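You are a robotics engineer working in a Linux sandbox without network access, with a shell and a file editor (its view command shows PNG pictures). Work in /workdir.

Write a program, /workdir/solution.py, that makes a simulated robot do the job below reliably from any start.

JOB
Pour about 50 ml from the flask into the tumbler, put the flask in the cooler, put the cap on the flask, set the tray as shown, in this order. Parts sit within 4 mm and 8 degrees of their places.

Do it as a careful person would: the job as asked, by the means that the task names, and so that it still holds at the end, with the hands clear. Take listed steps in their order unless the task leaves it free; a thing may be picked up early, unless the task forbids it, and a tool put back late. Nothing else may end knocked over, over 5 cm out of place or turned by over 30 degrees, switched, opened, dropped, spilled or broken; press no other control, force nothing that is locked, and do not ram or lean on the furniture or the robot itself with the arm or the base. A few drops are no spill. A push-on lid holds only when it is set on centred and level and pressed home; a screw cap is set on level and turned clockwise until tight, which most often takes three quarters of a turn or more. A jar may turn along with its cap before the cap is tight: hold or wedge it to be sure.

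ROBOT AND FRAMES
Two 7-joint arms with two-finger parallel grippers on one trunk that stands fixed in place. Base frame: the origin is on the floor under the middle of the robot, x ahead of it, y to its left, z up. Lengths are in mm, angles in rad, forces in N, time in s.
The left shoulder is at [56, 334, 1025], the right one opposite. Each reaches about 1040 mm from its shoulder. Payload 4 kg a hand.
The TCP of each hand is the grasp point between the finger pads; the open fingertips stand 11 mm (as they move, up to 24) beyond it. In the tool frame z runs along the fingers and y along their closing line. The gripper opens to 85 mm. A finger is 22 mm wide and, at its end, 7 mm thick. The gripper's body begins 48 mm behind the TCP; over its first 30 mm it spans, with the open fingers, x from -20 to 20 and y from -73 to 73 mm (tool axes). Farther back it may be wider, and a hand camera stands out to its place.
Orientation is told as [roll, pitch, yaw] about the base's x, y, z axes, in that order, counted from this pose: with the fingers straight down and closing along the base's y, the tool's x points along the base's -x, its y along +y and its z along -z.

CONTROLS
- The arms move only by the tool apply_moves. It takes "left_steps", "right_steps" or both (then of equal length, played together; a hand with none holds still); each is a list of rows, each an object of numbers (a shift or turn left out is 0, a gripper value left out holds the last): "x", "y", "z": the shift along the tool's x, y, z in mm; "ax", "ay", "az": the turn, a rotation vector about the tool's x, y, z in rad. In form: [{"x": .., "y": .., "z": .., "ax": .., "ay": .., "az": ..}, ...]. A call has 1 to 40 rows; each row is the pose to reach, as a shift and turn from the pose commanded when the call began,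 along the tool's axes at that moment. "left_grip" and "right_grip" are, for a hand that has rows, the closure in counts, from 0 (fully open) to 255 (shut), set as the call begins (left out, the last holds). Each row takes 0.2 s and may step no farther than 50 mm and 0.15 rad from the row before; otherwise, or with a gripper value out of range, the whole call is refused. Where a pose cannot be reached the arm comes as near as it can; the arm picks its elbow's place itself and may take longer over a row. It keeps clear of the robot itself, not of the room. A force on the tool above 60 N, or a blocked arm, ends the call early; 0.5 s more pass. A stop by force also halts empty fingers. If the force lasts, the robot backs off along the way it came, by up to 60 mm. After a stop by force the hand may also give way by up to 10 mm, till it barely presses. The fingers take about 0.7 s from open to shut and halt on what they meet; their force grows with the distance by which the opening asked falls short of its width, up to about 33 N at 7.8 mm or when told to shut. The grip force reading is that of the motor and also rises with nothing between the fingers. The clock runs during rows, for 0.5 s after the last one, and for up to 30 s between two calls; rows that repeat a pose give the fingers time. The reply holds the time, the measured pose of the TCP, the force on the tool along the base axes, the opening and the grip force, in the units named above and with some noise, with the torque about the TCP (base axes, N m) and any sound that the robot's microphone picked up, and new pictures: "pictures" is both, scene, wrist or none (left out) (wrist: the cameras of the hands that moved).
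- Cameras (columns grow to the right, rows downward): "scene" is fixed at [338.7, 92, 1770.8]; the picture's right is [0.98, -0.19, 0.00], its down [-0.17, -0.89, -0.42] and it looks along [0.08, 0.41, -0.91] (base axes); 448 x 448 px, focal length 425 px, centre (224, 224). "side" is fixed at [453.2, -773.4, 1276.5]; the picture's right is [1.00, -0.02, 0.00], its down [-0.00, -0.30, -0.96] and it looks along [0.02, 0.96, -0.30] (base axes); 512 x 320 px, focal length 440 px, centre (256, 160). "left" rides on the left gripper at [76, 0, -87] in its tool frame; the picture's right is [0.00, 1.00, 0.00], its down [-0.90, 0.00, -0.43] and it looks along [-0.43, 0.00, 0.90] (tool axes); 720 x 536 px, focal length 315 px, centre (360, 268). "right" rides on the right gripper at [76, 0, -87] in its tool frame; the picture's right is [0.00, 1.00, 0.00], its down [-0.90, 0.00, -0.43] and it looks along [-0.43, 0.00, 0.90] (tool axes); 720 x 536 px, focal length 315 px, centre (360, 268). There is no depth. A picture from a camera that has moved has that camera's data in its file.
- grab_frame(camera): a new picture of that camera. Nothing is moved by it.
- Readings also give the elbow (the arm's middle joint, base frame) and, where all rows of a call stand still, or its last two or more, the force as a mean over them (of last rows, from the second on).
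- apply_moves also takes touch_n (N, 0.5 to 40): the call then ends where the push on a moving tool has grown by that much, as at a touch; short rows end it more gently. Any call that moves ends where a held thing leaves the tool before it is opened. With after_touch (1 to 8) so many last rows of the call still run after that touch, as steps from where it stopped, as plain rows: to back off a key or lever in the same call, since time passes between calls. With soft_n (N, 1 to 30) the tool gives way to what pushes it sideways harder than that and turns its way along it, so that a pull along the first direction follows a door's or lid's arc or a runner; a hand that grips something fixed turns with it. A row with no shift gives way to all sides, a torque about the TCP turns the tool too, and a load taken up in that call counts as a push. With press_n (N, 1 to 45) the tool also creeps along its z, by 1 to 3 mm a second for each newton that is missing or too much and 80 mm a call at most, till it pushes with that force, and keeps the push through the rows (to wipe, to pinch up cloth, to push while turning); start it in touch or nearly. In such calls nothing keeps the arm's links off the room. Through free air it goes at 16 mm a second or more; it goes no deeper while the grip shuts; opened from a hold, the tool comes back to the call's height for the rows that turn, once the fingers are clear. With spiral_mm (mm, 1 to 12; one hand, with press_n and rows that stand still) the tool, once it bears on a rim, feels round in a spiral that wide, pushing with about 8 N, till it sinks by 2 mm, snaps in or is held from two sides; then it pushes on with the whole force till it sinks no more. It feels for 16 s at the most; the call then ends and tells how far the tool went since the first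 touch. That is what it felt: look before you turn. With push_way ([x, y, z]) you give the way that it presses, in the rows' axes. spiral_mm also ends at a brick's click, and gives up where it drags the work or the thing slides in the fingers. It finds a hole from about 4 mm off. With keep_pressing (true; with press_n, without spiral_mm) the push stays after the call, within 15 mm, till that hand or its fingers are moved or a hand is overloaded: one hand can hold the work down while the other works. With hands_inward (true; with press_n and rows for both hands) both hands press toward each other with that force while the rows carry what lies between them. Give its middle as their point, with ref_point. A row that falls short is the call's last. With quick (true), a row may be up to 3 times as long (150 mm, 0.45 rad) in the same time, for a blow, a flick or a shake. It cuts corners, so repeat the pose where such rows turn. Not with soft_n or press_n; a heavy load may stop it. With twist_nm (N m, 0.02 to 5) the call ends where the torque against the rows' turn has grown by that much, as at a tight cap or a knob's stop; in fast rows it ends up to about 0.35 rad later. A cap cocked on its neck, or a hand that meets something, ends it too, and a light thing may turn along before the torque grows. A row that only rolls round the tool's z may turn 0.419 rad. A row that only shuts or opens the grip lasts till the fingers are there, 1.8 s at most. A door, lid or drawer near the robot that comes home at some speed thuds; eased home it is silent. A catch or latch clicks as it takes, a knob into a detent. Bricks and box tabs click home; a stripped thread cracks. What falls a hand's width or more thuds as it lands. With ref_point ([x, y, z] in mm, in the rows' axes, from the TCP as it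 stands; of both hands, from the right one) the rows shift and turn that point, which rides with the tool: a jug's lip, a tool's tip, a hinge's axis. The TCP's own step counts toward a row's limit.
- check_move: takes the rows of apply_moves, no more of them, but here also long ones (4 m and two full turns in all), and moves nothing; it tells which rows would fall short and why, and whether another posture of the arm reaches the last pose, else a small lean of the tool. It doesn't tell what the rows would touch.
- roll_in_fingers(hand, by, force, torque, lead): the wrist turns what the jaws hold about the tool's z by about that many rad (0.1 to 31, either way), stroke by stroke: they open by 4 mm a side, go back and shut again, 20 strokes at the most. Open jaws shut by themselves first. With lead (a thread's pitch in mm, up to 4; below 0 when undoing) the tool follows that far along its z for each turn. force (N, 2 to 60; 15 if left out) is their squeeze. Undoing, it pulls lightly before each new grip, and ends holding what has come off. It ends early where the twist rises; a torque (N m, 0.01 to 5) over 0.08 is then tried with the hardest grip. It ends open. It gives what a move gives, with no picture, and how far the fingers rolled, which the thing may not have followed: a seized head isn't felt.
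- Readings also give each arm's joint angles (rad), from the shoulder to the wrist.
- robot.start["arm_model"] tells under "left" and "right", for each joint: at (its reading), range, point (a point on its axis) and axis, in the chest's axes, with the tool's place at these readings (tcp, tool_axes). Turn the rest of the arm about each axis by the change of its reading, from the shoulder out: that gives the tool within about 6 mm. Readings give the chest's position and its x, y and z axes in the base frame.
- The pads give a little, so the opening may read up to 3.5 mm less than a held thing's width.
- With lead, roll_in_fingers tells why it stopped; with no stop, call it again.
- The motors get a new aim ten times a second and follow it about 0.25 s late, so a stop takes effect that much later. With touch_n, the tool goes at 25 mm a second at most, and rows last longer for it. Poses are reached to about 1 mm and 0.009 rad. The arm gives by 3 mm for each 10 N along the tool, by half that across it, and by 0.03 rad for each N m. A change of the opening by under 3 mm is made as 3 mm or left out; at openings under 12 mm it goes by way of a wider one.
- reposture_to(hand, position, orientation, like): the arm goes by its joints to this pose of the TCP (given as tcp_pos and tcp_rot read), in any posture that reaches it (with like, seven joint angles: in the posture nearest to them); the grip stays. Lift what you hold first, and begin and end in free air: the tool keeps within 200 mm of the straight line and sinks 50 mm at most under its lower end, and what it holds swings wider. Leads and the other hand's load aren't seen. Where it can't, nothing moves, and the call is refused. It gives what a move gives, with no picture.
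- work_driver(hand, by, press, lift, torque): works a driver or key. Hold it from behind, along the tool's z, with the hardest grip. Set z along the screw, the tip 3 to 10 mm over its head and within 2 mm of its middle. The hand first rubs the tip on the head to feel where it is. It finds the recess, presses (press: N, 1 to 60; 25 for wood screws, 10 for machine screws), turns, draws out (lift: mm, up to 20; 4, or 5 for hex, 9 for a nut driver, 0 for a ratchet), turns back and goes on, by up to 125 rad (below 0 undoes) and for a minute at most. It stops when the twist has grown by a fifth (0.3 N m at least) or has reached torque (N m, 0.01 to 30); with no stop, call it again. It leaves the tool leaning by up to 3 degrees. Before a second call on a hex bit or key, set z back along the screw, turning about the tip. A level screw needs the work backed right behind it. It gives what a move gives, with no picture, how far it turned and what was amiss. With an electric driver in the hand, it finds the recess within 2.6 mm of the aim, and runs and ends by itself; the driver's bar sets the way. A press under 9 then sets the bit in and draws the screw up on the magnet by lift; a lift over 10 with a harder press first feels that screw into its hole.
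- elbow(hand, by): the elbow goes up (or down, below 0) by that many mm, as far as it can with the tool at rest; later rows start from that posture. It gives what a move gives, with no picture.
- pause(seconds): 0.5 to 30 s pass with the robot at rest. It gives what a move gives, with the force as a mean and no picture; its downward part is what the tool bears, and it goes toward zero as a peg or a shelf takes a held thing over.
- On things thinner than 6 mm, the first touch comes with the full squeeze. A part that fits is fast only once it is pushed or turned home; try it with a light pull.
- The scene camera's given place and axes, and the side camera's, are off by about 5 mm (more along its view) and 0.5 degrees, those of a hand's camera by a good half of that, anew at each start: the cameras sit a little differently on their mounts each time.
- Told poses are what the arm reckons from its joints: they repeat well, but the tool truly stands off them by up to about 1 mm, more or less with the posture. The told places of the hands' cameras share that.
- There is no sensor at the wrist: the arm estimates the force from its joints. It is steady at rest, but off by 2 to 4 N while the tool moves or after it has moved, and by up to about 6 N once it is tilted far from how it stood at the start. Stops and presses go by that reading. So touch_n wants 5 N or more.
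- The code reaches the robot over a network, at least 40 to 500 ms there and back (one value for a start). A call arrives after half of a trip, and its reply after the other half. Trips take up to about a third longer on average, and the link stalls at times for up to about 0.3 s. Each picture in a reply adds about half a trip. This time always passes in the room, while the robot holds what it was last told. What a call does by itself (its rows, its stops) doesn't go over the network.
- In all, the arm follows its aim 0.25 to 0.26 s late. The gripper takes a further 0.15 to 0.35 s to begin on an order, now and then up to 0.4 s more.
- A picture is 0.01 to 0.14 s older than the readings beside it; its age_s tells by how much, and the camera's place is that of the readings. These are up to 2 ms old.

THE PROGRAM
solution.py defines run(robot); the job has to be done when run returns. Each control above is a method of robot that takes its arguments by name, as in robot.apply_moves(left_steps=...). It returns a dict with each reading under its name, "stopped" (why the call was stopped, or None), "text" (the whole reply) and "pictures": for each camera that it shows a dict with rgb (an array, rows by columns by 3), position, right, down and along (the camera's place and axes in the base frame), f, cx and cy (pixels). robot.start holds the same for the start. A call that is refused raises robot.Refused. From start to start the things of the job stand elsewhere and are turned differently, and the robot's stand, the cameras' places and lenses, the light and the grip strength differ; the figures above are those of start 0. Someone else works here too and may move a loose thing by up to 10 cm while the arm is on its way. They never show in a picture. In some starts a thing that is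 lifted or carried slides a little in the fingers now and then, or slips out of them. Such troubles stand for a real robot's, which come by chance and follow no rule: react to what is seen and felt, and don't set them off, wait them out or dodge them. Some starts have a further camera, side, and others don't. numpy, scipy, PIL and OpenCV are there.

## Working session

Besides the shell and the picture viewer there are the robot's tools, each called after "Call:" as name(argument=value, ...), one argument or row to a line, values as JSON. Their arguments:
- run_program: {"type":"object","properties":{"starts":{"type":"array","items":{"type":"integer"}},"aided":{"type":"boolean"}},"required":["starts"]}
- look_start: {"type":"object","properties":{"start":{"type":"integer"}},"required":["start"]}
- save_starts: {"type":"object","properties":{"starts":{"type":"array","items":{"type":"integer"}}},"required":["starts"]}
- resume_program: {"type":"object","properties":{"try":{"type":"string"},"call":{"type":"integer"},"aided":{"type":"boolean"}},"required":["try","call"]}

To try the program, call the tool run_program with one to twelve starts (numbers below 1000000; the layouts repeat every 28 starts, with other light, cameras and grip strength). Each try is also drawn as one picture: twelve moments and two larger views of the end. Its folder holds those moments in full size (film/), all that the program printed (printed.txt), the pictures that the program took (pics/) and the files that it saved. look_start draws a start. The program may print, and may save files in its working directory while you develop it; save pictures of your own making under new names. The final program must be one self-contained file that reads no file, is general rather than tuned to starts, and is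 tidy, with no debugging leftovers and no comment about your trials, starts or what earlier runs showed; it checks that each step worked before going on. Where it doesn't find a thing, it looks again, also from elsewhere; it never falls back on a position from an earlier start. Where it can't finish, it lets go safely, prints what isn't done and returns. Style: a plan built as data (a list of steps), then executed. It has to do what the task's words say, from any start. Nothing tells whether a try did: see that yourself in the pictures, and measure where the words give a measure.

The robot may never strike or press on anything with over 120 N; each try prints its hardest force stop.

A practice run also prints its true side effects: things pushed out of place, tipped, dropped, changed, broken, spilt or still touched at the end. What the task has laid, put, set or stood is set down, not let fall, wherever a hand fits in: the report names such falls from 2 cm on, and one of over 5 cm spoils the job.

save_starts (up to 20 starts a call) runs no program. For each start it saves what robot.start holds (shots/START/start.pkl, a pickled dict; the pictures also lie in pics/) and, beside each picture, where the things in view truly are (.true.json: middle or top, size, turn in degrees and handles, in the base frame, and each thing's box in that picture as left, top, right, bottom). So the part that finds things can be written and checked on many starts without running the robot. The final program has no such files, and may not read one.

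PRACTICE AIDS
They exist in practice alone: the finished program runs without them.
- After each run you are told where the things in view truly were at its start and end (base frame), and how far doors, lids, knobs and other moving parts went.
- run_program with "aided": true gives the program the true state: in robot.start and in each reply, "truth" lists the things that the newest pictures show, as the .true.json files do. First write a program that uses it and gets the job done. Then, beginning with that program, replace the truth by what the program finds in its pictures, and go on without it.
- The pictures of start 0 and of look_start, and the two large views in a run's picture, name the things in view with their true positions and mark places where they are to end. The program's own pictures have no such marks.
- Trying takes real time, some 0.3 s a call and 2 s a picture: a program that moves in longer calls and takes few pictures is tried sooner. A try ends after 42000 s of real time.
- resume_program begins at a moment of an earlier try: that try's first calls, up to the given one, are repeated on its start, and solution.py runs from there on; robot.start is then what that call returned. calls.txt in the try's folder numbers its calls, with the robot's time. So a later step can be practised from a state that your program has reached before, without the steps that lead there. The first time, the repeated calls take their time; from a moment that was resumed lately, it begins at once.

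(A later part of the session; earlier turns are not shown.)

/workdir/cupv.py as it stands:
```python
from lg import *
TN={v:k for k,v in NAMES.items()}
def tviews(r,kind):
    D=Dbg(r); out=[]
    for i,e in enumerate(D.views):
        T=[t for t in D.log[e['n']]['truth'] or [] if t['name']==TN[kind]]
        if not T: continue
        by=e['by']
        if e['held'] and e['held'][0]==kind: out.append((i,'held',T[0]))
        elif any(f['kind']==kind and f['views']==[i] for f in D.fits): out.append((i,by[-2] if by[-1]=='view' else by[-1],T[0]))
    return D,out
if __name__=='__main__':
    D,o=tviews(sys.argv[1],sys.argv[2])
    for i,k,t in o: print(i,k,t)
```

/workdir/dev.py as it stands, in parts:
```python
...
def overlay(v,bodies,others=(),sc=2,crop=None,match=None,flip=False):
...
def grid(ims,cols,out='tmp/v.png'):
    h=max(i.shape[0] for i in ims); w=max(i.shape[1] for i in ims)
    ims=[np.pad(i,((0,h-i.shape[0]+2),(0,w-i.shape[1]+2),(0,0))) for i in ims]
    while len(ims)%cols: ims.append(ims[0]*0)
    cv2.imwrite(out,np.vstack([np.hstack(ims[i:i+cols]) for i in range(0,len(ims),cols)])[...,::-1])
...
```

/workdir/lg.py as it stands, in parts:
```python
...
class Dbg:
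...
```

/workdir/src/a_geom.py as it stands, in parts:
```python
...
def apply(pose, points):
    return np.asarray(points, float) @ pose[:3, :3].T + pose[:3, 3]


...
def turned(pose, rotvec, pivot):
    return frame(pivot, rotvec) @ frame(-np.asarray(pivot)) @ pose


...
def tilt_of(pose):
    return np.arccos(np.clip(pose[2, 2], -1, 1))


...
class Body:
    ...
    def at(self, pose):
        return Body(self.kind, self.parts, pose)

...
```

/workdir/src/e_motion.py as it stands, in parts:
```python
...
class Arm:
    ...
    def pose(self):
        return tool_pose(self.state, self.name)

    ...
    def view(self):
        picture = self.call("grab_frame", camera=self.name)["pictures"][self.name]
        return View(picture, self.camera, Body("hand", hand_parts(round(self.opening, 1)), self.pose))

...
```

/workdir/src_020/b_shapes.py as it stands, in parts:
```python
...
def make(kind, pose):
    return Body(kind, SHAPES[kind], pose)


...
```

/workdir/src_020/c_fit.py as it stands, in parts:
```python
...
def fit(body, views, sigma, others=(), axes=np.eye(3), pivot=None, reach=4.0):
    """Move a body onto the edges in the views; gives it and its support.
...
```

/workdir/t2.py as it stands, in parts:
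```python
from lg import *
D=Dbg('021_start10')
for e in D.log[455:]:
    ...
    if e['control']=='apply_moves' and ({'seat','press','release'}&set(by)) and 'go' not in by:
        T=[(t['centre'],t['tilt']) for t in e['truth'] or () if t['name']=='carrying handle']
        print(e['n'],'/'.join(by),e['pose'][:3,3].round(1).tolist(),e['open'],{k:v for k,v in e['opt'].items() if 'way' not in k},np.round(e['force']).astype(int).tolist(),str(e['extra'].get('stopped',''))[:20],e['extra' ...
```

View /workdir/tmp/v.png

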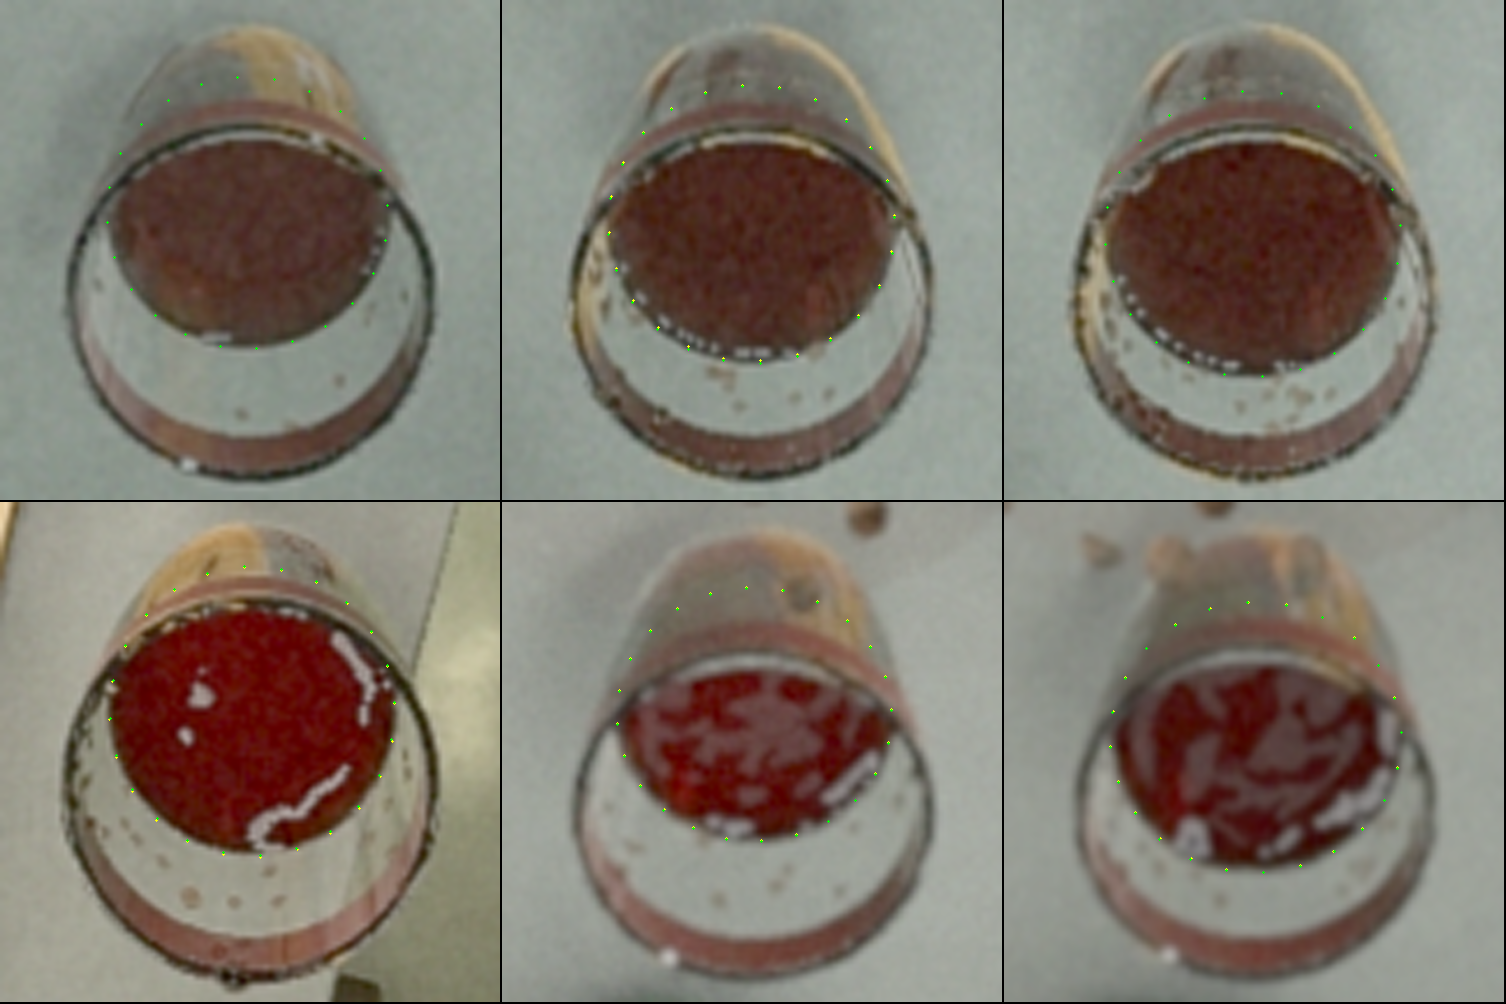

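```bash
cd /workdir && cat > t1.py <<'E'
from cupv import *
D=Dbg('021_start10'); ims=[]
for i in (118,119,120,135,140,143):
    v=D.view(i); F=[f for f in D.fits if f['views']==[i] and f['kind']=='handle']; b=make('handle',F[0]['before']); bar=apply(b.pose,(0,0,165))
    T=[t for t in D.log[D.views[i]['n']]['truth'] if t['name']=='carrying handle'][0]
    across=b.pose[:3,1]; axes=np.c_[across,np.cross(b.pose[:3,2],across),b.pose[:3,2]]
    R=[fit(b.at(turned(b.pose,across*a,bar)),[v],(1.,.5,1.,.012,.02,.008),(),axes,bar,3.) for a in np.arange(-7,8)*.03]
    k=int(np.argmax([s for _,s in R])); c=R[k][0]
    print(i,' '.join('%2.0f'%(s*100) for _,s in R),'err',(c.middle-T['centre']).round(1),'tilt %.1f'%np.degrees(tilt_of(c.pose)),T['tilt'])
    im=overlay(v,[c],[],sc=.72,flip=True); cv2.putText(im,str(i),(5,20),0,.7,(255,255,0),2); ims.append(im)
grid(ims,3)
E
python t1.py
```

```text
118 30 31 35 37 40 46 60 64 63 49 40 37 34 30 31 err [ 0.3 -0.1  0.1] tilt 0.3 0
119 43 42 43 50 60 56 49 45 44 41 41 39 38 38 36 err [ 0.3 -0.5  0.5] tilt 4.9 5
120 41 47 48 55 63 58 48 47 40 40 36 36 34 33 36 err [ 0.8 -0.8  0.7] tilt 4.6 4
135 43 45 50 55 66 64 46 48 48 45 48 49 50 38 29 err [-0.  -0.1  4.7] tilt 4.5 5
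140 51 50 71 70 58 57 42 38 42 39 40 38 35 32 34 err [ 0.7 -0.   4.7] tilt 8.1 8
143 48 58 70 62 55 44 44 46 45 47 34 47 31 31 32 err [ 0.2 -0.   4.4] tilt 8.1 9
```

View /workdir/tmp/v.png

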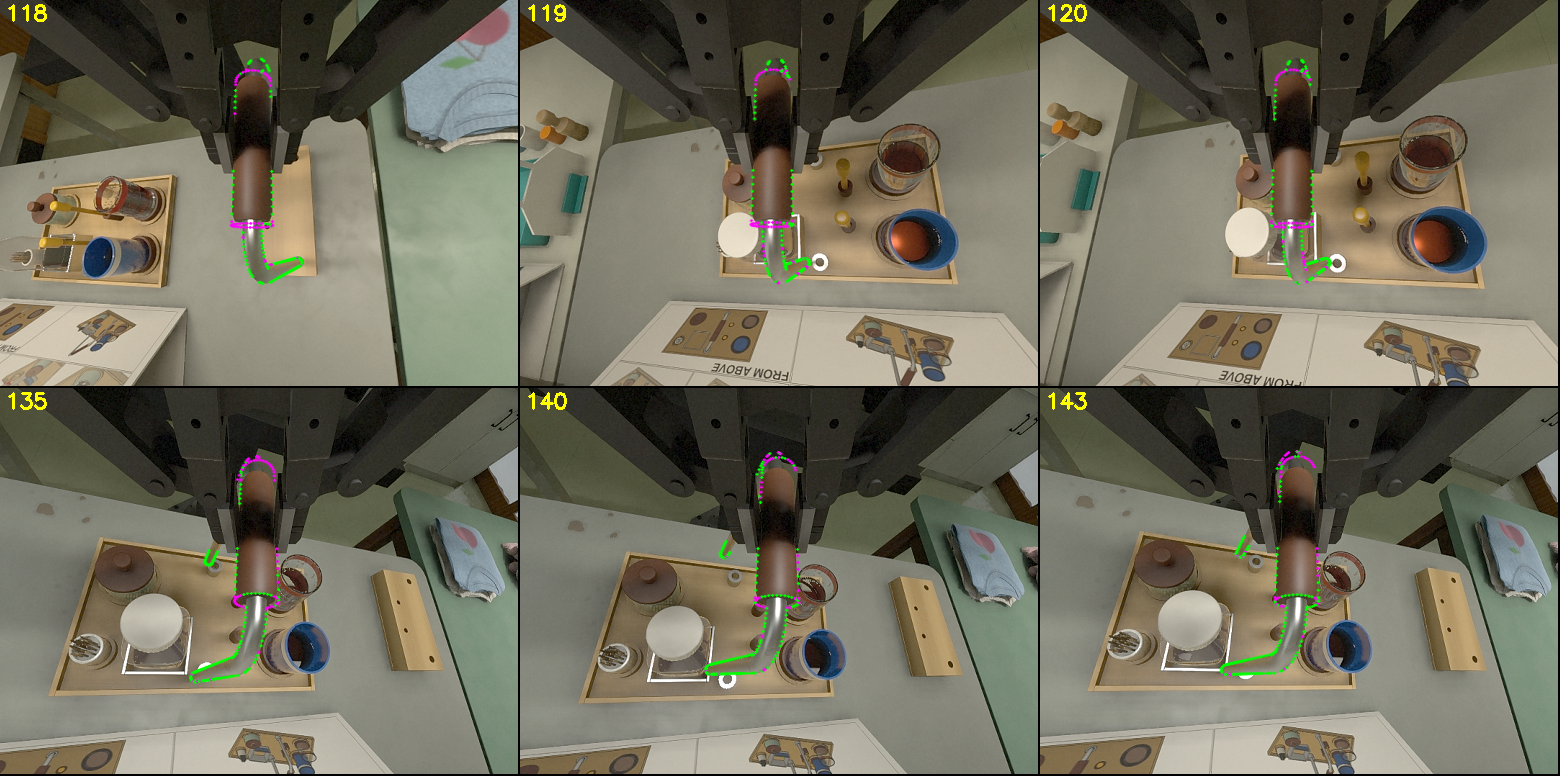

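```bash
cd /workdir; wc -l src/*.py; cat src/a_geom.py src/b_shapes.py
```

```text
   246 src/a_geom.py
   106 src/b_shapes.py
   221 src/c_fit.py
   254 src/d_find.py
   300 src/e_motion.py
   283 src/f_scene.py
   383 src/g_job.py
   150 src/h_pour.py
    61 src/z_plan.py
  2004 total
import contextlib
import functools
import itertools
import operator
from typing import NamedTuple

import cv2
import numpy as np
from scipy.spatial.transform import Rotation

# ---------------------------------------------------------------- geometry

TABLE = 740.0
UP = np.array([0.0, 0.0, 1.0])
first, second = operator.itemgetter(0), operator.itemgetter(1)


def unit(v):
    return v / (np.linalg.norm(v, axis=-1, keepdims=True) + 1e-12)


def wrap(angle):
    return (angle + np.pi) % (2 * np.pi) - np.pi


def frame(pos=(0, 0, 0), rot=(0, 0, 0)):
    """A 4 x 4 pose from a position and a rotation vector or matrix."""
    pose = np.eye(4)
    rot = np.asarray(rot, float)
    pose[:3, :3] = rot if rot.ndim == 2 else cv2.Rodrigues(rot)[0]
    pose[:3, 3] = pos
    return pose


def upright(x, y, z, yaw=0.0):
    return frame((x, y, z), (0, 0, yaw))


def inverse(pose):
    return np.linalg.inv(pose)


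def apply(pose, points):
    return np.asarray(points, float) @ pose[:3, :3].T + pose[:3, 3]


def unapply(pose, points):
    return (np.asarray(points, float) - pose[:3, 3]) @ pose[:3, :3]


def shifted(pose, by):
    return frame(by) @ pose


def raised(pose, height):
    return shifted(pose, UP * height)


def turned(pose, rotvec, pivot):
    return frame(pivot, rotvec) @ frame(-np.asarray(pivot)) @ pose


def rotvec_of(matrix):
    return Rotation.from_matrix(matrix[:3, :3]).as_rotvec()


def yaw_of(pose):
    return np.arctan2(pose[1, 0], pose[0, 0])


def tilt_of(pose):
    return np.arccos(np.clip(pose[2, 2], -1, 1))


def gap(a, b):
    return np.linalg.norm(a[:3, 3] - b[:3, 3])


class Prism:
    """A rounded rectangle (half sides `half`, corner radius `r`) drawn out from z0 to z1.

    With no sides it is a cylinder or cone, with no radius a box, with a `wall` hollow.
    `edges` names the lines that show in a picture: t top, i inner top, f inner foot,
    b bottom, s sides. In capitals they show only where a dark wall meets a bright level face.
    d is the rim of a dark top. They show only to an eye that is off the axis by an angle within `seen`.
    """

    def __init__(self, z0, z1, r=0.0, r_top=None, half=(0, 0), wall=None, at=(0, 0), rot=(0, 0, 0),
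                 lift=0.0, edges="tbs", clear=False, seen=(0, 4)):
        self.z0, self.z1, self.r = z0, z1, r
        self.slope = 0.0 if r_top is None else (r_top - r) / (z1 - z0)
        self.half = np.array(half, float)
        self.wall, self.edges, self.clear, self.seen = wall, edges, clear, seen
        self.pose = frame((*at, lift), rot)
        self.middle = apply(self.pose, (0, 0, (z0 + z1) / 2))
        self.reach = np.hypot(np.hypot(*half) + max(r, r_top or 0), (z1 - z0) / 2)
        self.core, self.normal = self._contour()

    def _contour(self):
        core, normal = [], []
        signs = np.array([(1, 1), (-1, 1), (-1, -1), (1, -1), (1, 1)])
        for k in range(4):
            a, b = signs[k] * self.half, signs[k + 1] * self.half
            count = int(np.ceil(self.r ** 0.5 * 2.5))
            for t in (np.arange(count) + 0.5) / max(count, 1):
                core.append(a)
                normal.append((k + t) * np.pi / 2)
            count = int(np.linalg.norm(b - a) ** 0.7 * 0.9)
            for t in (np.arange(count) + 0.5) / max(count, 1):
                core.append(a + t * (b - a))
                normal.append((k + 1) * np.pi / 2)
        normal = np.array(normal)
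        return np.c_[core, np.zeros(len(core))], np.c_[np.cos(normal), np.sin(normal), 0 * normal]

    def radius(self, z):
        return self.r + self.slope * (z - self.z0)

    def ring(self, z, inset=0.0):
        return self.core + self.normal * (self.radius(z) - inset) + UP * z

    def outside(self, p):
        qx, qy = np.abs(p[..., 0]) - self.half[0], np.abs(p[..., 1]) - self.half[1]
        flat = np.hypot(np.maximum(qx, 0), np.maximum(qy, 0)) + np.minimum(np.maximum(qx, qy), 0)
        return flat - self.radius(np.clip(p[..., 2], self.z0, self.z1))

    def distance(self, points):
        """Signed distance of points (in the owner's frame) from the solid."""
        p = unapply(self.pose, points)
        side = self.outside(p)
        if self.wall:
            side = np.maximum(side, -side - self.wall)
        end = np.maximum(self.z0 - p[..., 2], p[..., 2] - self.z1)
        return np.hypot(np.maximum(side, 0), np.maximum(end, 0)) + np.minimum(np.maximum(side, end), 0)

    def hides(self, points, eye, margin):
        """Which points the solid, grown by margin, hides from the eye."""
        p = unapply(self.pose, points)
        d = unapply(self.pose, eye) - p
        dz = np.where(np.abs(d[:, 2]) < 1e-6, 1e-6, d[:, 2])
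        ta, tb = (self.z0 - margin - p[:, 2]) / dz, (self.z1 + margin - p[:, 2]) / dz
        t0, t1 = np.maximum(np.minimum(ta, tb), 0), np.minimum(np.maximum(ta, tb), 1)
        flat = np.hypot(d[:, 0], d[:, 1]) + 1e-9
        nearest = -(p[:, 0] * d[:, 0] + p[:, 1] * d[:, 1]) / flat ** 2
        span = (np.hypot(*self.half) + margin + 1) / flat
        lo, hi = np.clip(nearest - span, t0, t1), np.clip(nearest + span, t0, t1)
        t = np.c_[t0, t1, lo[:, None] + (hi - lo)[:, None] * np.linspace(0, 1, 9 if self.half.any() else 3)]
        side = self.outside(p[:, None] + t[..., None] * d[:, None])
        hit = (t1 > t0) & (side.min(1) < margin)
        return hit & (side.max(1) > -self.wall - margin) if self.wall else hit

    def lines(self, eye):
        """Rows of (point, tangent, way to the brighter side or 0) on the lines seen from the eye."""
        eye = unapply(self.pose, eye)
        if not self.seen[0] <= np.arctan2(np.hypot(*eye[:2]), eye[2] - self.z1) <= self.seen[1]:
            return np.zeros((0, 9))
        along = np.cross(UP, self.normal)
        out = []
        for code in self.edges.replace("s", ""):
            inner, top = code in "iIfF", code in "tTiId"
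            p = self.ring(self.z1 if top else self.z0, self.wall if inner else 0)
            outward = -self.normal if inner else self.normal
            facing = ((outward - UP * self.slope) * unit(eye - p)).sum(1)
            if code.isupper():
                keep, bright = facing > 0.12, -outward if top else outward
            else:
                open_end = eye[2] > self.z1 if top else eye[2] < self.z0
                keep, bright = (facing > 0) | open_end | self.clear, outward * (code == "d")
            out.append(np.c_[p, along, bright][keep])
        if "s" in self.edges:
            count = max(2, int((self.z1 - self.z0) ** 0.7))
            z = self.z0 + (np.arange(count) + 0.5) / count * (self.z1 - self.z0)
            for corner in {(sx * self.half[0], sy * self.half[1]) for sx in (1, -1) for sy in (1, -1)}:
                d = eye[:2] - corner
                cosine = self.radius(eye[2]) / np.linalg.norm(d)
                for sign in (1, -1) if abs(cosine) < 0.98 else ():
                    angle = np.arctan2(d[1], d[0]) + sign * np.arccos(cosine)
                    n = np.array([np.cos(angle), np.sin(angle), 0])
                    if (n[:2] * corner >= 0).all():
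                        p = np.array([*corner, 0]) + n * self.radius(z)[:, None] + UP * z[:, None]
                        out.append(np.c_[p, 0 * p + unit(UP + n * self.slope), 0 * p])
        rows = np.vstack(out + [np.zeros((0, 9))])
        rot = self.pose[:3, :3].T
        return np.c_[apply(self.pose, rows[:, :3]), rows[:, 3:6] @ rot, rows[:, 6:] @ rot]

    def skin(self, spacing):
        """Points spread over the outer wall."""
        ring = np.arange(0, len(self.core), max(1, int(spacing / 3)))
        heights = np.linspace(self.z0, self.z1, int((self.z1 - self.z0) / spacing) + 2)
        return apply(self.pose, np.vstack([self.ring(z)[ring] for z in heights]))


class Body:
    """A rigid thing made of prisms, where it is, and, if it is held, its width between the fingers."""

    def __init__(self, kind, parts, pose, span=0.0):
        self.kind, self.parts, self.pose, self.span = kind, parts, pose, span

    @property
    def pos(self):
        return self.pose[:3, 3]

    @property
    def height(self):
        return self.skin()[:, 2].max()

    @property
    def middle(self):
        return apply(self.pose, (0, 0, self.height / 2))

    def at(self, pose):
        return Body(self.kind, self.parts, pose)

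    def distance(self, points, within=30.0):
        """Distance of each point from the body, capped at `within`."""
        p = unapply(self.pose, points)
        out = np.full(p.shape[:-1], within)
        for part in self.parts:
            near = ((p - part.middle) ** 2).sum(-1) < (part.reach + within) ** 2
            if near.any():
                out[near] = np.minimum(out[near], part.distance(p[near]))
        return out

    def hides(self, points, eye, margin):
        p, eye = unapply(self.pose, points), unapply(self.pose, eye)
        ray = unit(p - eye)
        hidden = np.zeros(len(p), bool)
        for part in self.parts:
            to = part.middle - eye
            near = (to @ to - (ray @ to) ** 2 < (part.reach + 3) ** 2) & ~hidden
            if not part.clear and near.any():
                hidden[near] = part.hides(p[near], eye, margin)
        return hidden

    def lines(self, eye, others=()):
        """The body's lines in the base frame, without what it or the others hide."""
        local_eye = unapply(self.pose, eye)
        rows = np.vstack([part.lines(local_eye) for part in self.parts])
        rot = self.pose[:3, :3].T
        rows = np.c_[apply(self.pose, rows[:, :3]), rows[:, 3:6] @ rot, rows[:, 6:] @ rot]
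        rows = rows[~self.hides(rows[:, :3], eye, -0.25)]
        for other in others:
            rows = rows[~other.hides(rows[:, :3], eye, 1.5)]
        return rows

    def skin(self, spacing=9.0):
        return np.vstack([part.skin(spacing) for part in self.parts])


# ---------------------------------------------------------------- the things and the hand

FLOOR = 8.0
SEATS = {"near saucer": (-98.0, -41.0), "far saucer": (-98.0, 41.0), "pot": (100.0, -40.0),
         "picks": (115.0, 48.0), "cooler": (52.0, 40.0), "near tube": (-37.0, -24.0),
         "far tube": (-37.0, 24.0), "handle": (0.0, 0.0)}
LEG = 68.0


def tray_parts():
    parts = [Prism(0, FLOOR, half=(145, 90), edges=""),
             Prism(FLOOR, 17, half=(145, 90), wall=5, edges="tIF"),
             Prism(FLOOR, 40, half=(31, 31), wall=3, at=SEATS["cooler"], edges="t"),
             Prism(FLOOR, 20, 17.7, wall=3.4, at=SEATS["picks"], edges="TIFB")]
    parts += [Prism(FLOOR, 13, 34.4, wall=4.5, at=SEATS[seat], edges="TIFB")
              for seat in ("near saucer", "far saucer", "pot")]
    parts += [Prism(FLOOR, 36, 8.85, wall=4.95, at=SEATS[seat], edges="tisb") for seat in ("near tube", "far tube")]
    parts += [Prism(FLOOR, 26, 9.95, wall=4.5, at=(0, y), edges="ti") for y in (-LEG, LEG)]
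    return parts


def rod(a, b, r=0.0, **shape):
    """A prism from a to b, which differ in y and z only."""
    a, b = np.array(a, float), np.array(b, float)
    return Prism(0, np.linalg.norm(b - a), r, at=a[:2], lift=a[2],
                 rot=(np.arctan2(a[1] - b[1], b[2] - a[2]), 0, 0), **shape)


def handle_parts():
    parts = [rod((0, -42, 165), (0, 42, 165), 10.3)]
    for side in (1, -1):
        bend = [(0, side * (44 + 24 * np.cos(a)), 141 + 24 * np.sin(a)) for a in np.linspace(0, np.pi / 2, 5)]
        parts.append(Prism(0, 141, 4.7, at=(0, side * LEG), edges="sb"))
        parts += [rod(a, b, 4.7, edges="s") for a, b in zip(bend, bend[1:])]
    return parts


SHAPES = {
    "tray": tray_parts(),
    "neighbours": [Prism(0, 50, half=(150, 300), at=(-650, 0)), Prism(0, 140, half=(150, 300), at=(640, 0)),
                   Prism(0, 280, half=(150, 120), at=(640, 180)), Prism(0, 900, half=(800, 50), at=(0, 305))],
    "unexplored": [Prism(0, 185, half=(700, 400)), Prism(0, 280, half=(700, 150), at=(0, 340))]
    + [Prism(0, 280, half=(150, 150), at=(x, 200)) for x in (-610, 610)],
    "table": [Prism(-20, 0, 30, half=(430, 195), edges="t")],
    "leaflet": [rod((0, 0.5, 0.5), (0, 134, 264.5), half=(210, 0.5)),
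                Prism(0, 240, half=(208, 32), at=(0, 160), edges=""), Prism(0, 120, half=(208, 32), at=(0, 96), edges="")],
    "flask": [Prism(0, 90, 9, half=(16, 16), edges="", clear=True), Prism(90, 116, 27, 14, edges="", clear=True),
              Prism(116, 138, 14, edges="", clear=True), Prism(115, 116, 13.9, edges="d", clear=True, seen=(0, 0.25)),
              Prism(87, 88, 9, half=(16, 16), edges="t", clear=True, seen=(0, 0.25))],
    "juice": [Prism(-1, 0, 7.5, half=(16, 16), edges="d", clear=True)],
    "saucer": [Prism(0, 12, 28.7, edges="bs"), Prism(12, 15.6, 28.7, wall=3.3, edges="tI")],
    "cup": [Prism(0, 57.1, 22.7, 27, edges=""), Prism(57.1, 67.7, 27, wall=2.1, edges="tib")],
    "tumbler": [Prism(0, 57, 22.6, 26.2, edges="", clear=True), Prism(57.3, 65.6, 26.5, wall=0.3, edges="tb", clear=True),
                Prism(65.6, 68.3, 26.7, wall=1.7, edges="ti", clear=True)],
    "pot": [Prism(0, 36, 28.5, wall=3.1, edges="tisb")],
    "lid": [Prism(0, 6.5, 25, edges=""), Prism(6.5, 11.4, 28.6), Prism(11.4, 19, 5.8, edges="s"),
            Prism(19, 30, 8.6, edges="ts")],
    "picks": [Prism(1.2, 39.4, 13.5, wall=2.5, edges="tisb"), Prism(0, 36, 11.5, edges=""), Prism(36, 58, 8, edges="")],
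    "cap": [Prism(0, 16.5, 18.4, wall=2.7, edges="tbsf"), Prism(14, 16.5, 18.4, edges="")],
    "stirrer": [Prism(0, 88, 3.25, edges="sb"), Prism(88, 106.4, 6.1)],
    "handle": handle_parts(),
    "bar": [Prism(-42, 42, 10.3)],
    "block": [Prism(0, 32, half=(38, 85))],
}
FLASK_RIMS = [Prism(0, 90.5, 12.5, half=(12.5, 12.5)), Prism(0, 118.5, 14), Prism(0, 138.3, 14)]


def make(kind, pose):
    return Body(kind, SHAPES[kind], pose)


def filled_flask(pose, level):
    """The glass hardly shows: the flask is known by its neck from above, and else by the top of its juice."""
    juice = Prism(level - 1, level, 7.5, half=(16, 16), edges="d", clear=True, seen=(0.25, 4))
    return Body("flask", SHAPES["flask"] + [juice], pose)


def fingertip(opening):
    """How far the fingertips stand beyond the TCP."""
    return 11 + 57 * (np.sqrt(1 - (opening / 114 - 0.1045) ** 2) - 0.767)


@functools.cache
def hand_parts(opening):
    """The gripper as its own camera sees it, in the tool frame."""
    tip, y = fingertip(opening), opening / 2
    parts = [Prism(-100, -47, half=(9, 22), edges=""), Prism(-100, -68, half=(15, 42), edges="")]
    for side in (1, -1):
        parts += [Prism(tip - 37.5, tip, half=(11, 3.5), at=(0, side * (y + 3.5))),
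                  Prism(tip - 38, tip - 6, half=(9, 3.5), at=(0, side * (y + 10.5)), edges=""),
                  Prism(tip - 51, tip - 36, half=(14, 14), at=(0, side * (y + 16)), edges=""),
                  rod((0, side * (y + 24), tip - 44), (0, side * (54 + y * 0.27), -70 - y * 0.45), half=(14, 7), edges=""),
                  rod((0, side * (y + 7), tip - 40), (0, side * 13, -84), half=(19.5, 7), edges="")]
    return parts


@functools.cache
def hand_skin(opening):
    """Points on the gripper, its camera and the wrist, in the tool frame."""
    gripper = [part.skin(7.0) for part in hand_parts(opening)]
    rear = [Prism(-119, -82, half=(14, 19), at=(-41, 0)), Prism(-113, -81, half=(17, 13), at=(84, 0)),
            Prism(-125, -105, half=(17, 6), at=(52, 0)), Prism(-166, -138, half=(22, 46), at=(58, 0)),
            Prism(-230, -100, 39), Prism(-355, -230, 50)]
    return np.vstack(gripper + [part.skin(14.0) for part in rear])
```

```bash
cd /workdir; cat src/c_fit.py
```

```text
# ---------------------------------------------------------------- fitting shapes to pictures

CLOUD = np.vstack([np.zeros(6), np.random.default_rng(0).uniform(-1, 1, (1500, 6))])


def tool_pose(reading, hand):
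    rot = Rotation.from_euler("xyz", reading[hand + "_tcp_rot"]).as_matrix() @ np.diag([-1.0, 1.0, -1.0])
    return frame(reading[hand + "_tcp_pos"], rot)


class Camera:
    """What is learnt about a camera: the error of its mount, and the table's colour in its pictures."""

    def __init__(self):
        self.mount, self.grey = np.eye(4), None


class View:
    """A picture with its camera's place, and the hand that stands in it."""

    def __init__(self, picture, camera, hand=None):
        self.rgb = np.asarray(picture["rgb"])
        self.smooth = cv2.GaussianBlur(np.sqrt(self.rgb.astype(np.float32) / 255), (0, 0), 0.7)
        axes = np.array([picture[k] for k in ("right", "down", "along")], float).T
        self.told = frame(picture["position"], Rotation.from_matrix(axes).as_matrix())
        self.camera, self.hand = camera, hand
        self.f, self.centre = picture["f"], np.array([picture["cx"], picture["cy"]]) - 0.5

    def tones(self):
        """Lightness, red less green and green less blue, all as logarithms."""
        r, g, b = np.moveaxis(2 * np.log(self.smooth + 0.02), -1, 0)
        return np.dstack([(r + g + b) / 3, r - g, g - b])

    @property
    def pose(self):
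        return self.told @ self.camera.mount

    @property
    def eye(self):
        return self.pose[:3, 3]

    def project(self, points):
        p = unapply(self.pose, points)
        return self.centre + self.f * p[..., :2] / np.maximum(p[..., 2:], 1e-3)

    def shows(self, pixels, border=3):
        return ((pixels > border) & (pixels < np.array(self.rgb.shape[1::-1]) - 1 - border)).all(-1)

    def uncovered(self, bodies):
        """1 for the pixels that neither the hand nor these bodies cover."""
        mask = np.ones(self.rgb.shape[:2], np.uint8)
        for body in list(bodies) + ([self.hand] if self.hand else []):
            for part in body.parts:
                points = apply(body.pose, part.skin(20.0))
                pixels = self.project(points[unapply(self.pose, points)[:, 2] > 15])
                if len(pixels) > 2 and not part.clear:
                    cv2.fillConvexPoly(mask, cv2.convexHull(pixels.astype(np.int32)), 0)
        return np.pad(cv2.erode(mask, np.ones((5, 5)))[1:-1, 1:-1], 1).astype(np.float32)

    def sample(self, image, pixels):
        pixels = pixels.astype(np.float32)
        return cv2.remap(image, pixels[..., 0], pixels[..., 1], cv2.INTER_LINEAR, borderMode=cv2.BORDER_REPLICATE)


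class Trace:
    """A body's lines in one view, with the strength of the picture's edges across them."""

    STEP = 0.5

    def __init__(self, view, body, others, reach):
        rows = body.lines(view.eye, list(others) + ([view.hand] if view.hand else []))
        rows = rows[view.shows(view.project(rows[:, :3]))]
        self.view, self.points = view, rows[:, :3]
        self.pixels = view.project(self.points)
        along = unit(view.project(self.points + rows[:, 3:6] * 0.1) - self.pixels)
        self.normal = along[:, ::-1] * (1, -1)
        self.bright = np.sign(((view.project(self.points + rows[:, 6:] * 0.1) - self.pixels) * self.normal).sum(1))
        camera = view.pose
        p = unapply(camera, self.points)
        slope = np.c_[self.normal, -(self.normal * p[:, :2]).sum(1) / p[:, 2]] * view.f / p[:, 2:]
        self.push = slope @ camera[:3, :3].T
        self.scale = view.f / p[:, 2]
        count = int(np.ceil(reach / self.STEP)) + 2
        self.offsets = np.arange(-count, count + 1) * self.STEP
        self.strength = np.zeros((len(rows), len(self.offsets)))
        if len(rows):
            line = self.pixels[:, None] + self.offsets[:, None] * self.normal[:, None]
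            profile = sum(view.sample(view.smooth, line + along[:, None] * k) for k in (-1, 0, 1)) / 3
            change = np.gradient(profile, self.STEP, axis=1)
            light = change.mean(-1)
            strength = np.sqrt(light ** 2 + 4 * change.var(-1))
            self.strength = np.where(self.bright[:, None] * light < 0, 0, strength)

    def __len__(self):
        return len(self.points)

    def jacobian(self, pivot):
        """Pixels across each line for a shift of the body and for a turn about the pivot."""
        return np.c_[self.push, np.cross(self.points - pivot, self.push)]

    def match(self, spread):
        """Offset and weight of the likeliest edge across each point."""
        s = self.strength
        peak = (s[:, 1:-1] >= s[:, :-2]) & (s[:, 1:-1] > s[:, 2:])
        merit = peak * np.minimum(s[:, 1:-1], 0.04) * np.exp(-0.5 * (self.offsets[1:-1] / spread) ** 2)
        best = merit.argmax(1) + 1
        a, b, c = (s[np.arange(len(s)), best + k] for k in (-1, 0, 1))
        offset = self.offsets[best] + self.STEP * np.clip(0.5 * (a - c) / (a - 2 * b + c - 1e-9), -1, 1)
        return offset, (merit.max(1) > 0) * np.clip((b - 0.004) / 0.012, 0, 1)


def solve_step(jacobian, offset, weight, sigma, so_far, spread):
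    """A robust least-squares step, with each value drawn back to 0 as by its sigma."""
    prior = 1 / np.maximum(sigma, 1e-7) ** 2
    step = np.zeros(len(sigma))
    for _ in range(4):
        w = weight / (1 + ((offset - jacobian @ step) / (0.5 * spread)) ** 2) ** 2
        normal = (jacobian.T * w) @ jacobian + np.diag(prior)
        step = np.linalg.solve(normal, jacobian.T @ (w * offset) - prior * so_far)
    return step, normal


def support(traces):
    """The share of the traced points that have an edge close by."""
    found = 0.0
    for trace in traces:
        offset, weight = trace.match(1.5)
        found += (weight * np.exp(-0.5 * (offset / 0.9) ** 2)).sum()
    return found / (sum(map(len, traces)) + 8)


def fit(body, views, sigma, others=(), axes=np.eye(3), pivot=None, reach=4.0):
    """Move a body onto the edges in the views; gives it and its support.

    sigma tells how far it may shift along and turn about the axes (through the pivot).
    """
    pivot = body.pos if pivot is None else pivot
    sigma, total = np.array(sigma, float), np.zeros(6)
    free = sigma > 0
    basis = np.kron(np.eye(2), axes)[:, free]
    start = body.pose
    scales = [view.f / np.linalg.norm(view.eye - body.pos) for view in views]
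    for spread in (None, 2.0, 1.5, 1.0, 1.0, 0.8):
        traces = [Trace(view, body, others, 1.5 * reach * scale if spread is None else 4)
                  for view, scale in zip(views, scales)]
        traces = [trace for trace in traces if len(trace) > 3]
        if not traces:
            return body, 0.0
        jacobians = [trace.jacobian(pivot + axes @ total[:3]) @ basis for trace in traces]
        if spread is None:
            total[free] = best_guess(traces, jacobians, sigma[free], reach)
        else:
            offset, weight = np.hstack([trace.match(spread) for trace in traces])
            total[free] += solve_step(np.vstack(jacobians), offset, weight, sigma[free], total[free], spread)[0]
        body = body.at(shifted(turned(start, axes @ total[3:], pivot), axes @ total[:3]))
    return body, support([Trace(trace.view, body, others, 3) for trace in traces])


def best_guess(traces, jacobians, sigma, reach):
    """The step, out of a cloud of steps, that puts the lines on the strongest edges."""
    lever = np.sqrt((np.vstack(jacobians) ** 2).mean(0)) / np.mean([trace.scale.mean() for trace in traces])
    span = np.minimum(2 * sigma, reach / np.maximum(1.5 * lever, 1e-6))
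    steps = CLOUD[:, :len(sigma)] * span
    merit = -0.01 * ((steps / sigma) ** 2).sum(1) * sum(map(len, traces))
    for trace, jacobian in zip(traces, jacobians):
        s = np.clip(trace.strength / 0.03, 0, 1)
        s = cv2.GaussianBlur(s.astype(np.float32), (0, 1), 1.5)
        every = max(1, len(trace) // 150)
        index = np.clip(np.rint((steps @ jacobian[::every].T - trace.offsets[0]) / trace.STEP), 0, s.shape[1] - 1)
        merit += every * s[np.arange(0, len(s), every), index.astype(int)].sum(1)
    return steps[merit.argmax()]


def track_flask(flask, view, axes, pinch):
    """The held flask, moved between the pads if its faint rims then lie clearly better on the picture's edges."""
    rims = [apply(flask.pose, rim.ring(rim.z1)) for rim in FLASK_RIMS]
    points = np.vstack(rims)
    tx, ty = np.vstack([unit(np.roll(pixels, 1, 0) - np.roll(pixels, -1, 0)) for pixels in map(view.project, rims)]).T
    grey = cv2.GaussianBlur(view.smooth.mean(-1), (0, 0), 1.0)
    slopes = [cv2.Sobel(grey, cv2.CV_32F, dx, 1 - dx, scale=1 / 8) for dx in (1, 0)]
    shifts = np.mgrid[-6:6.1:0.4, -0.6:0.7:0.4, -14:4.3:0.7].reshape(3, -1).T
    choices = []
    for tilt in np.arange(-14, 15) * 0.01:
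        turn = turned(np.eye(4), axes[:, 1] * tilt, pinch)
        pixels = view.project(apply(turn, points) + (shifts @ axes.T)[:, None])
        dx, dy = (view.sample(slope, pixels) for slope in slopes)
        merit = np.clip((np.abs(dx * ty - dy * tx) - np.abs(dx * tx + dy * ty)) / 0.006, 0, 1).mean(1)
        merit -= 0.006 * np.abs(shifts[:, 0]) + 0.002 * np.abs(shifts[:, 2]) + 0.25 * abs(tilt)
        choices.append((merit.max(), shifted(turn @ flask.pose, axes @ shifts[merit.argmax()])))
        if tilt == 0:
            choices.append((merit[np.abs(shifts).max(1) < 2.2].max() + 0.06, flask.pose))
    return flask.at(max(choices, key=first)[1])


def calibrate(tray, views):
    """Fit the tray and the mounts of the cameras together; gives the tray and its support."""
    cameras = list(dict.fromkeys(view.camera for view in views))
    sigma = np.r_[4, 4, 0.01, 0.001, 0.001, 0.03, [3, 3, 3, 0.006, 0.006, 0.006] * len(cameras),
                  [0.3, 0.3, 0.3, 0.0005, 0.0005, 0.0005] * len(views)]
    total = np.zeros(len(sigma))
    for spread in (7, 6, 5, 4, 3, 2, 1.5, 1, 1):
        jacobians, matches = [], []
        for i, view in enumerate(views):
            trace = Trace(view, tray, (), 2 * spread)
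            jacobian = np.zeros((len(trace), len(sigma) // 6, 6))
            own = 1 + cameras.index(view.camera)
            jacobian[:, 0] = trace.jacobian(tray.pos)
            jacobian[:, own] = -trace.jacobian(view.eye) @ np.kron(np.eye(2), view.pose[:3, :3])
            jacobian[:, 1 + len(cameras) + i] = jacobian[:, own]
            jacobians.append(jacobian.reshape(-1, len(sigma)))
            matches.append(trace.match(spread))
        step = solve_step(np.vstack(jacobians), *np.hstack(matches), sigma, total, spread)[0]
        total += step
        steps = step.reshape(-1, 2, 3)
        tray = tray.at(shifted(turned(tray.pose, steps[0, 1], tray.pos), steps[0, 0]))
        for pose, change in zip([camera.mount for camera in cameras] + [view.told for view in views], steps[1:]):
            pose[:] = pose @ frame(*change)
    return tray, support([Trace(view, tray, (), 3) for view in views])
```

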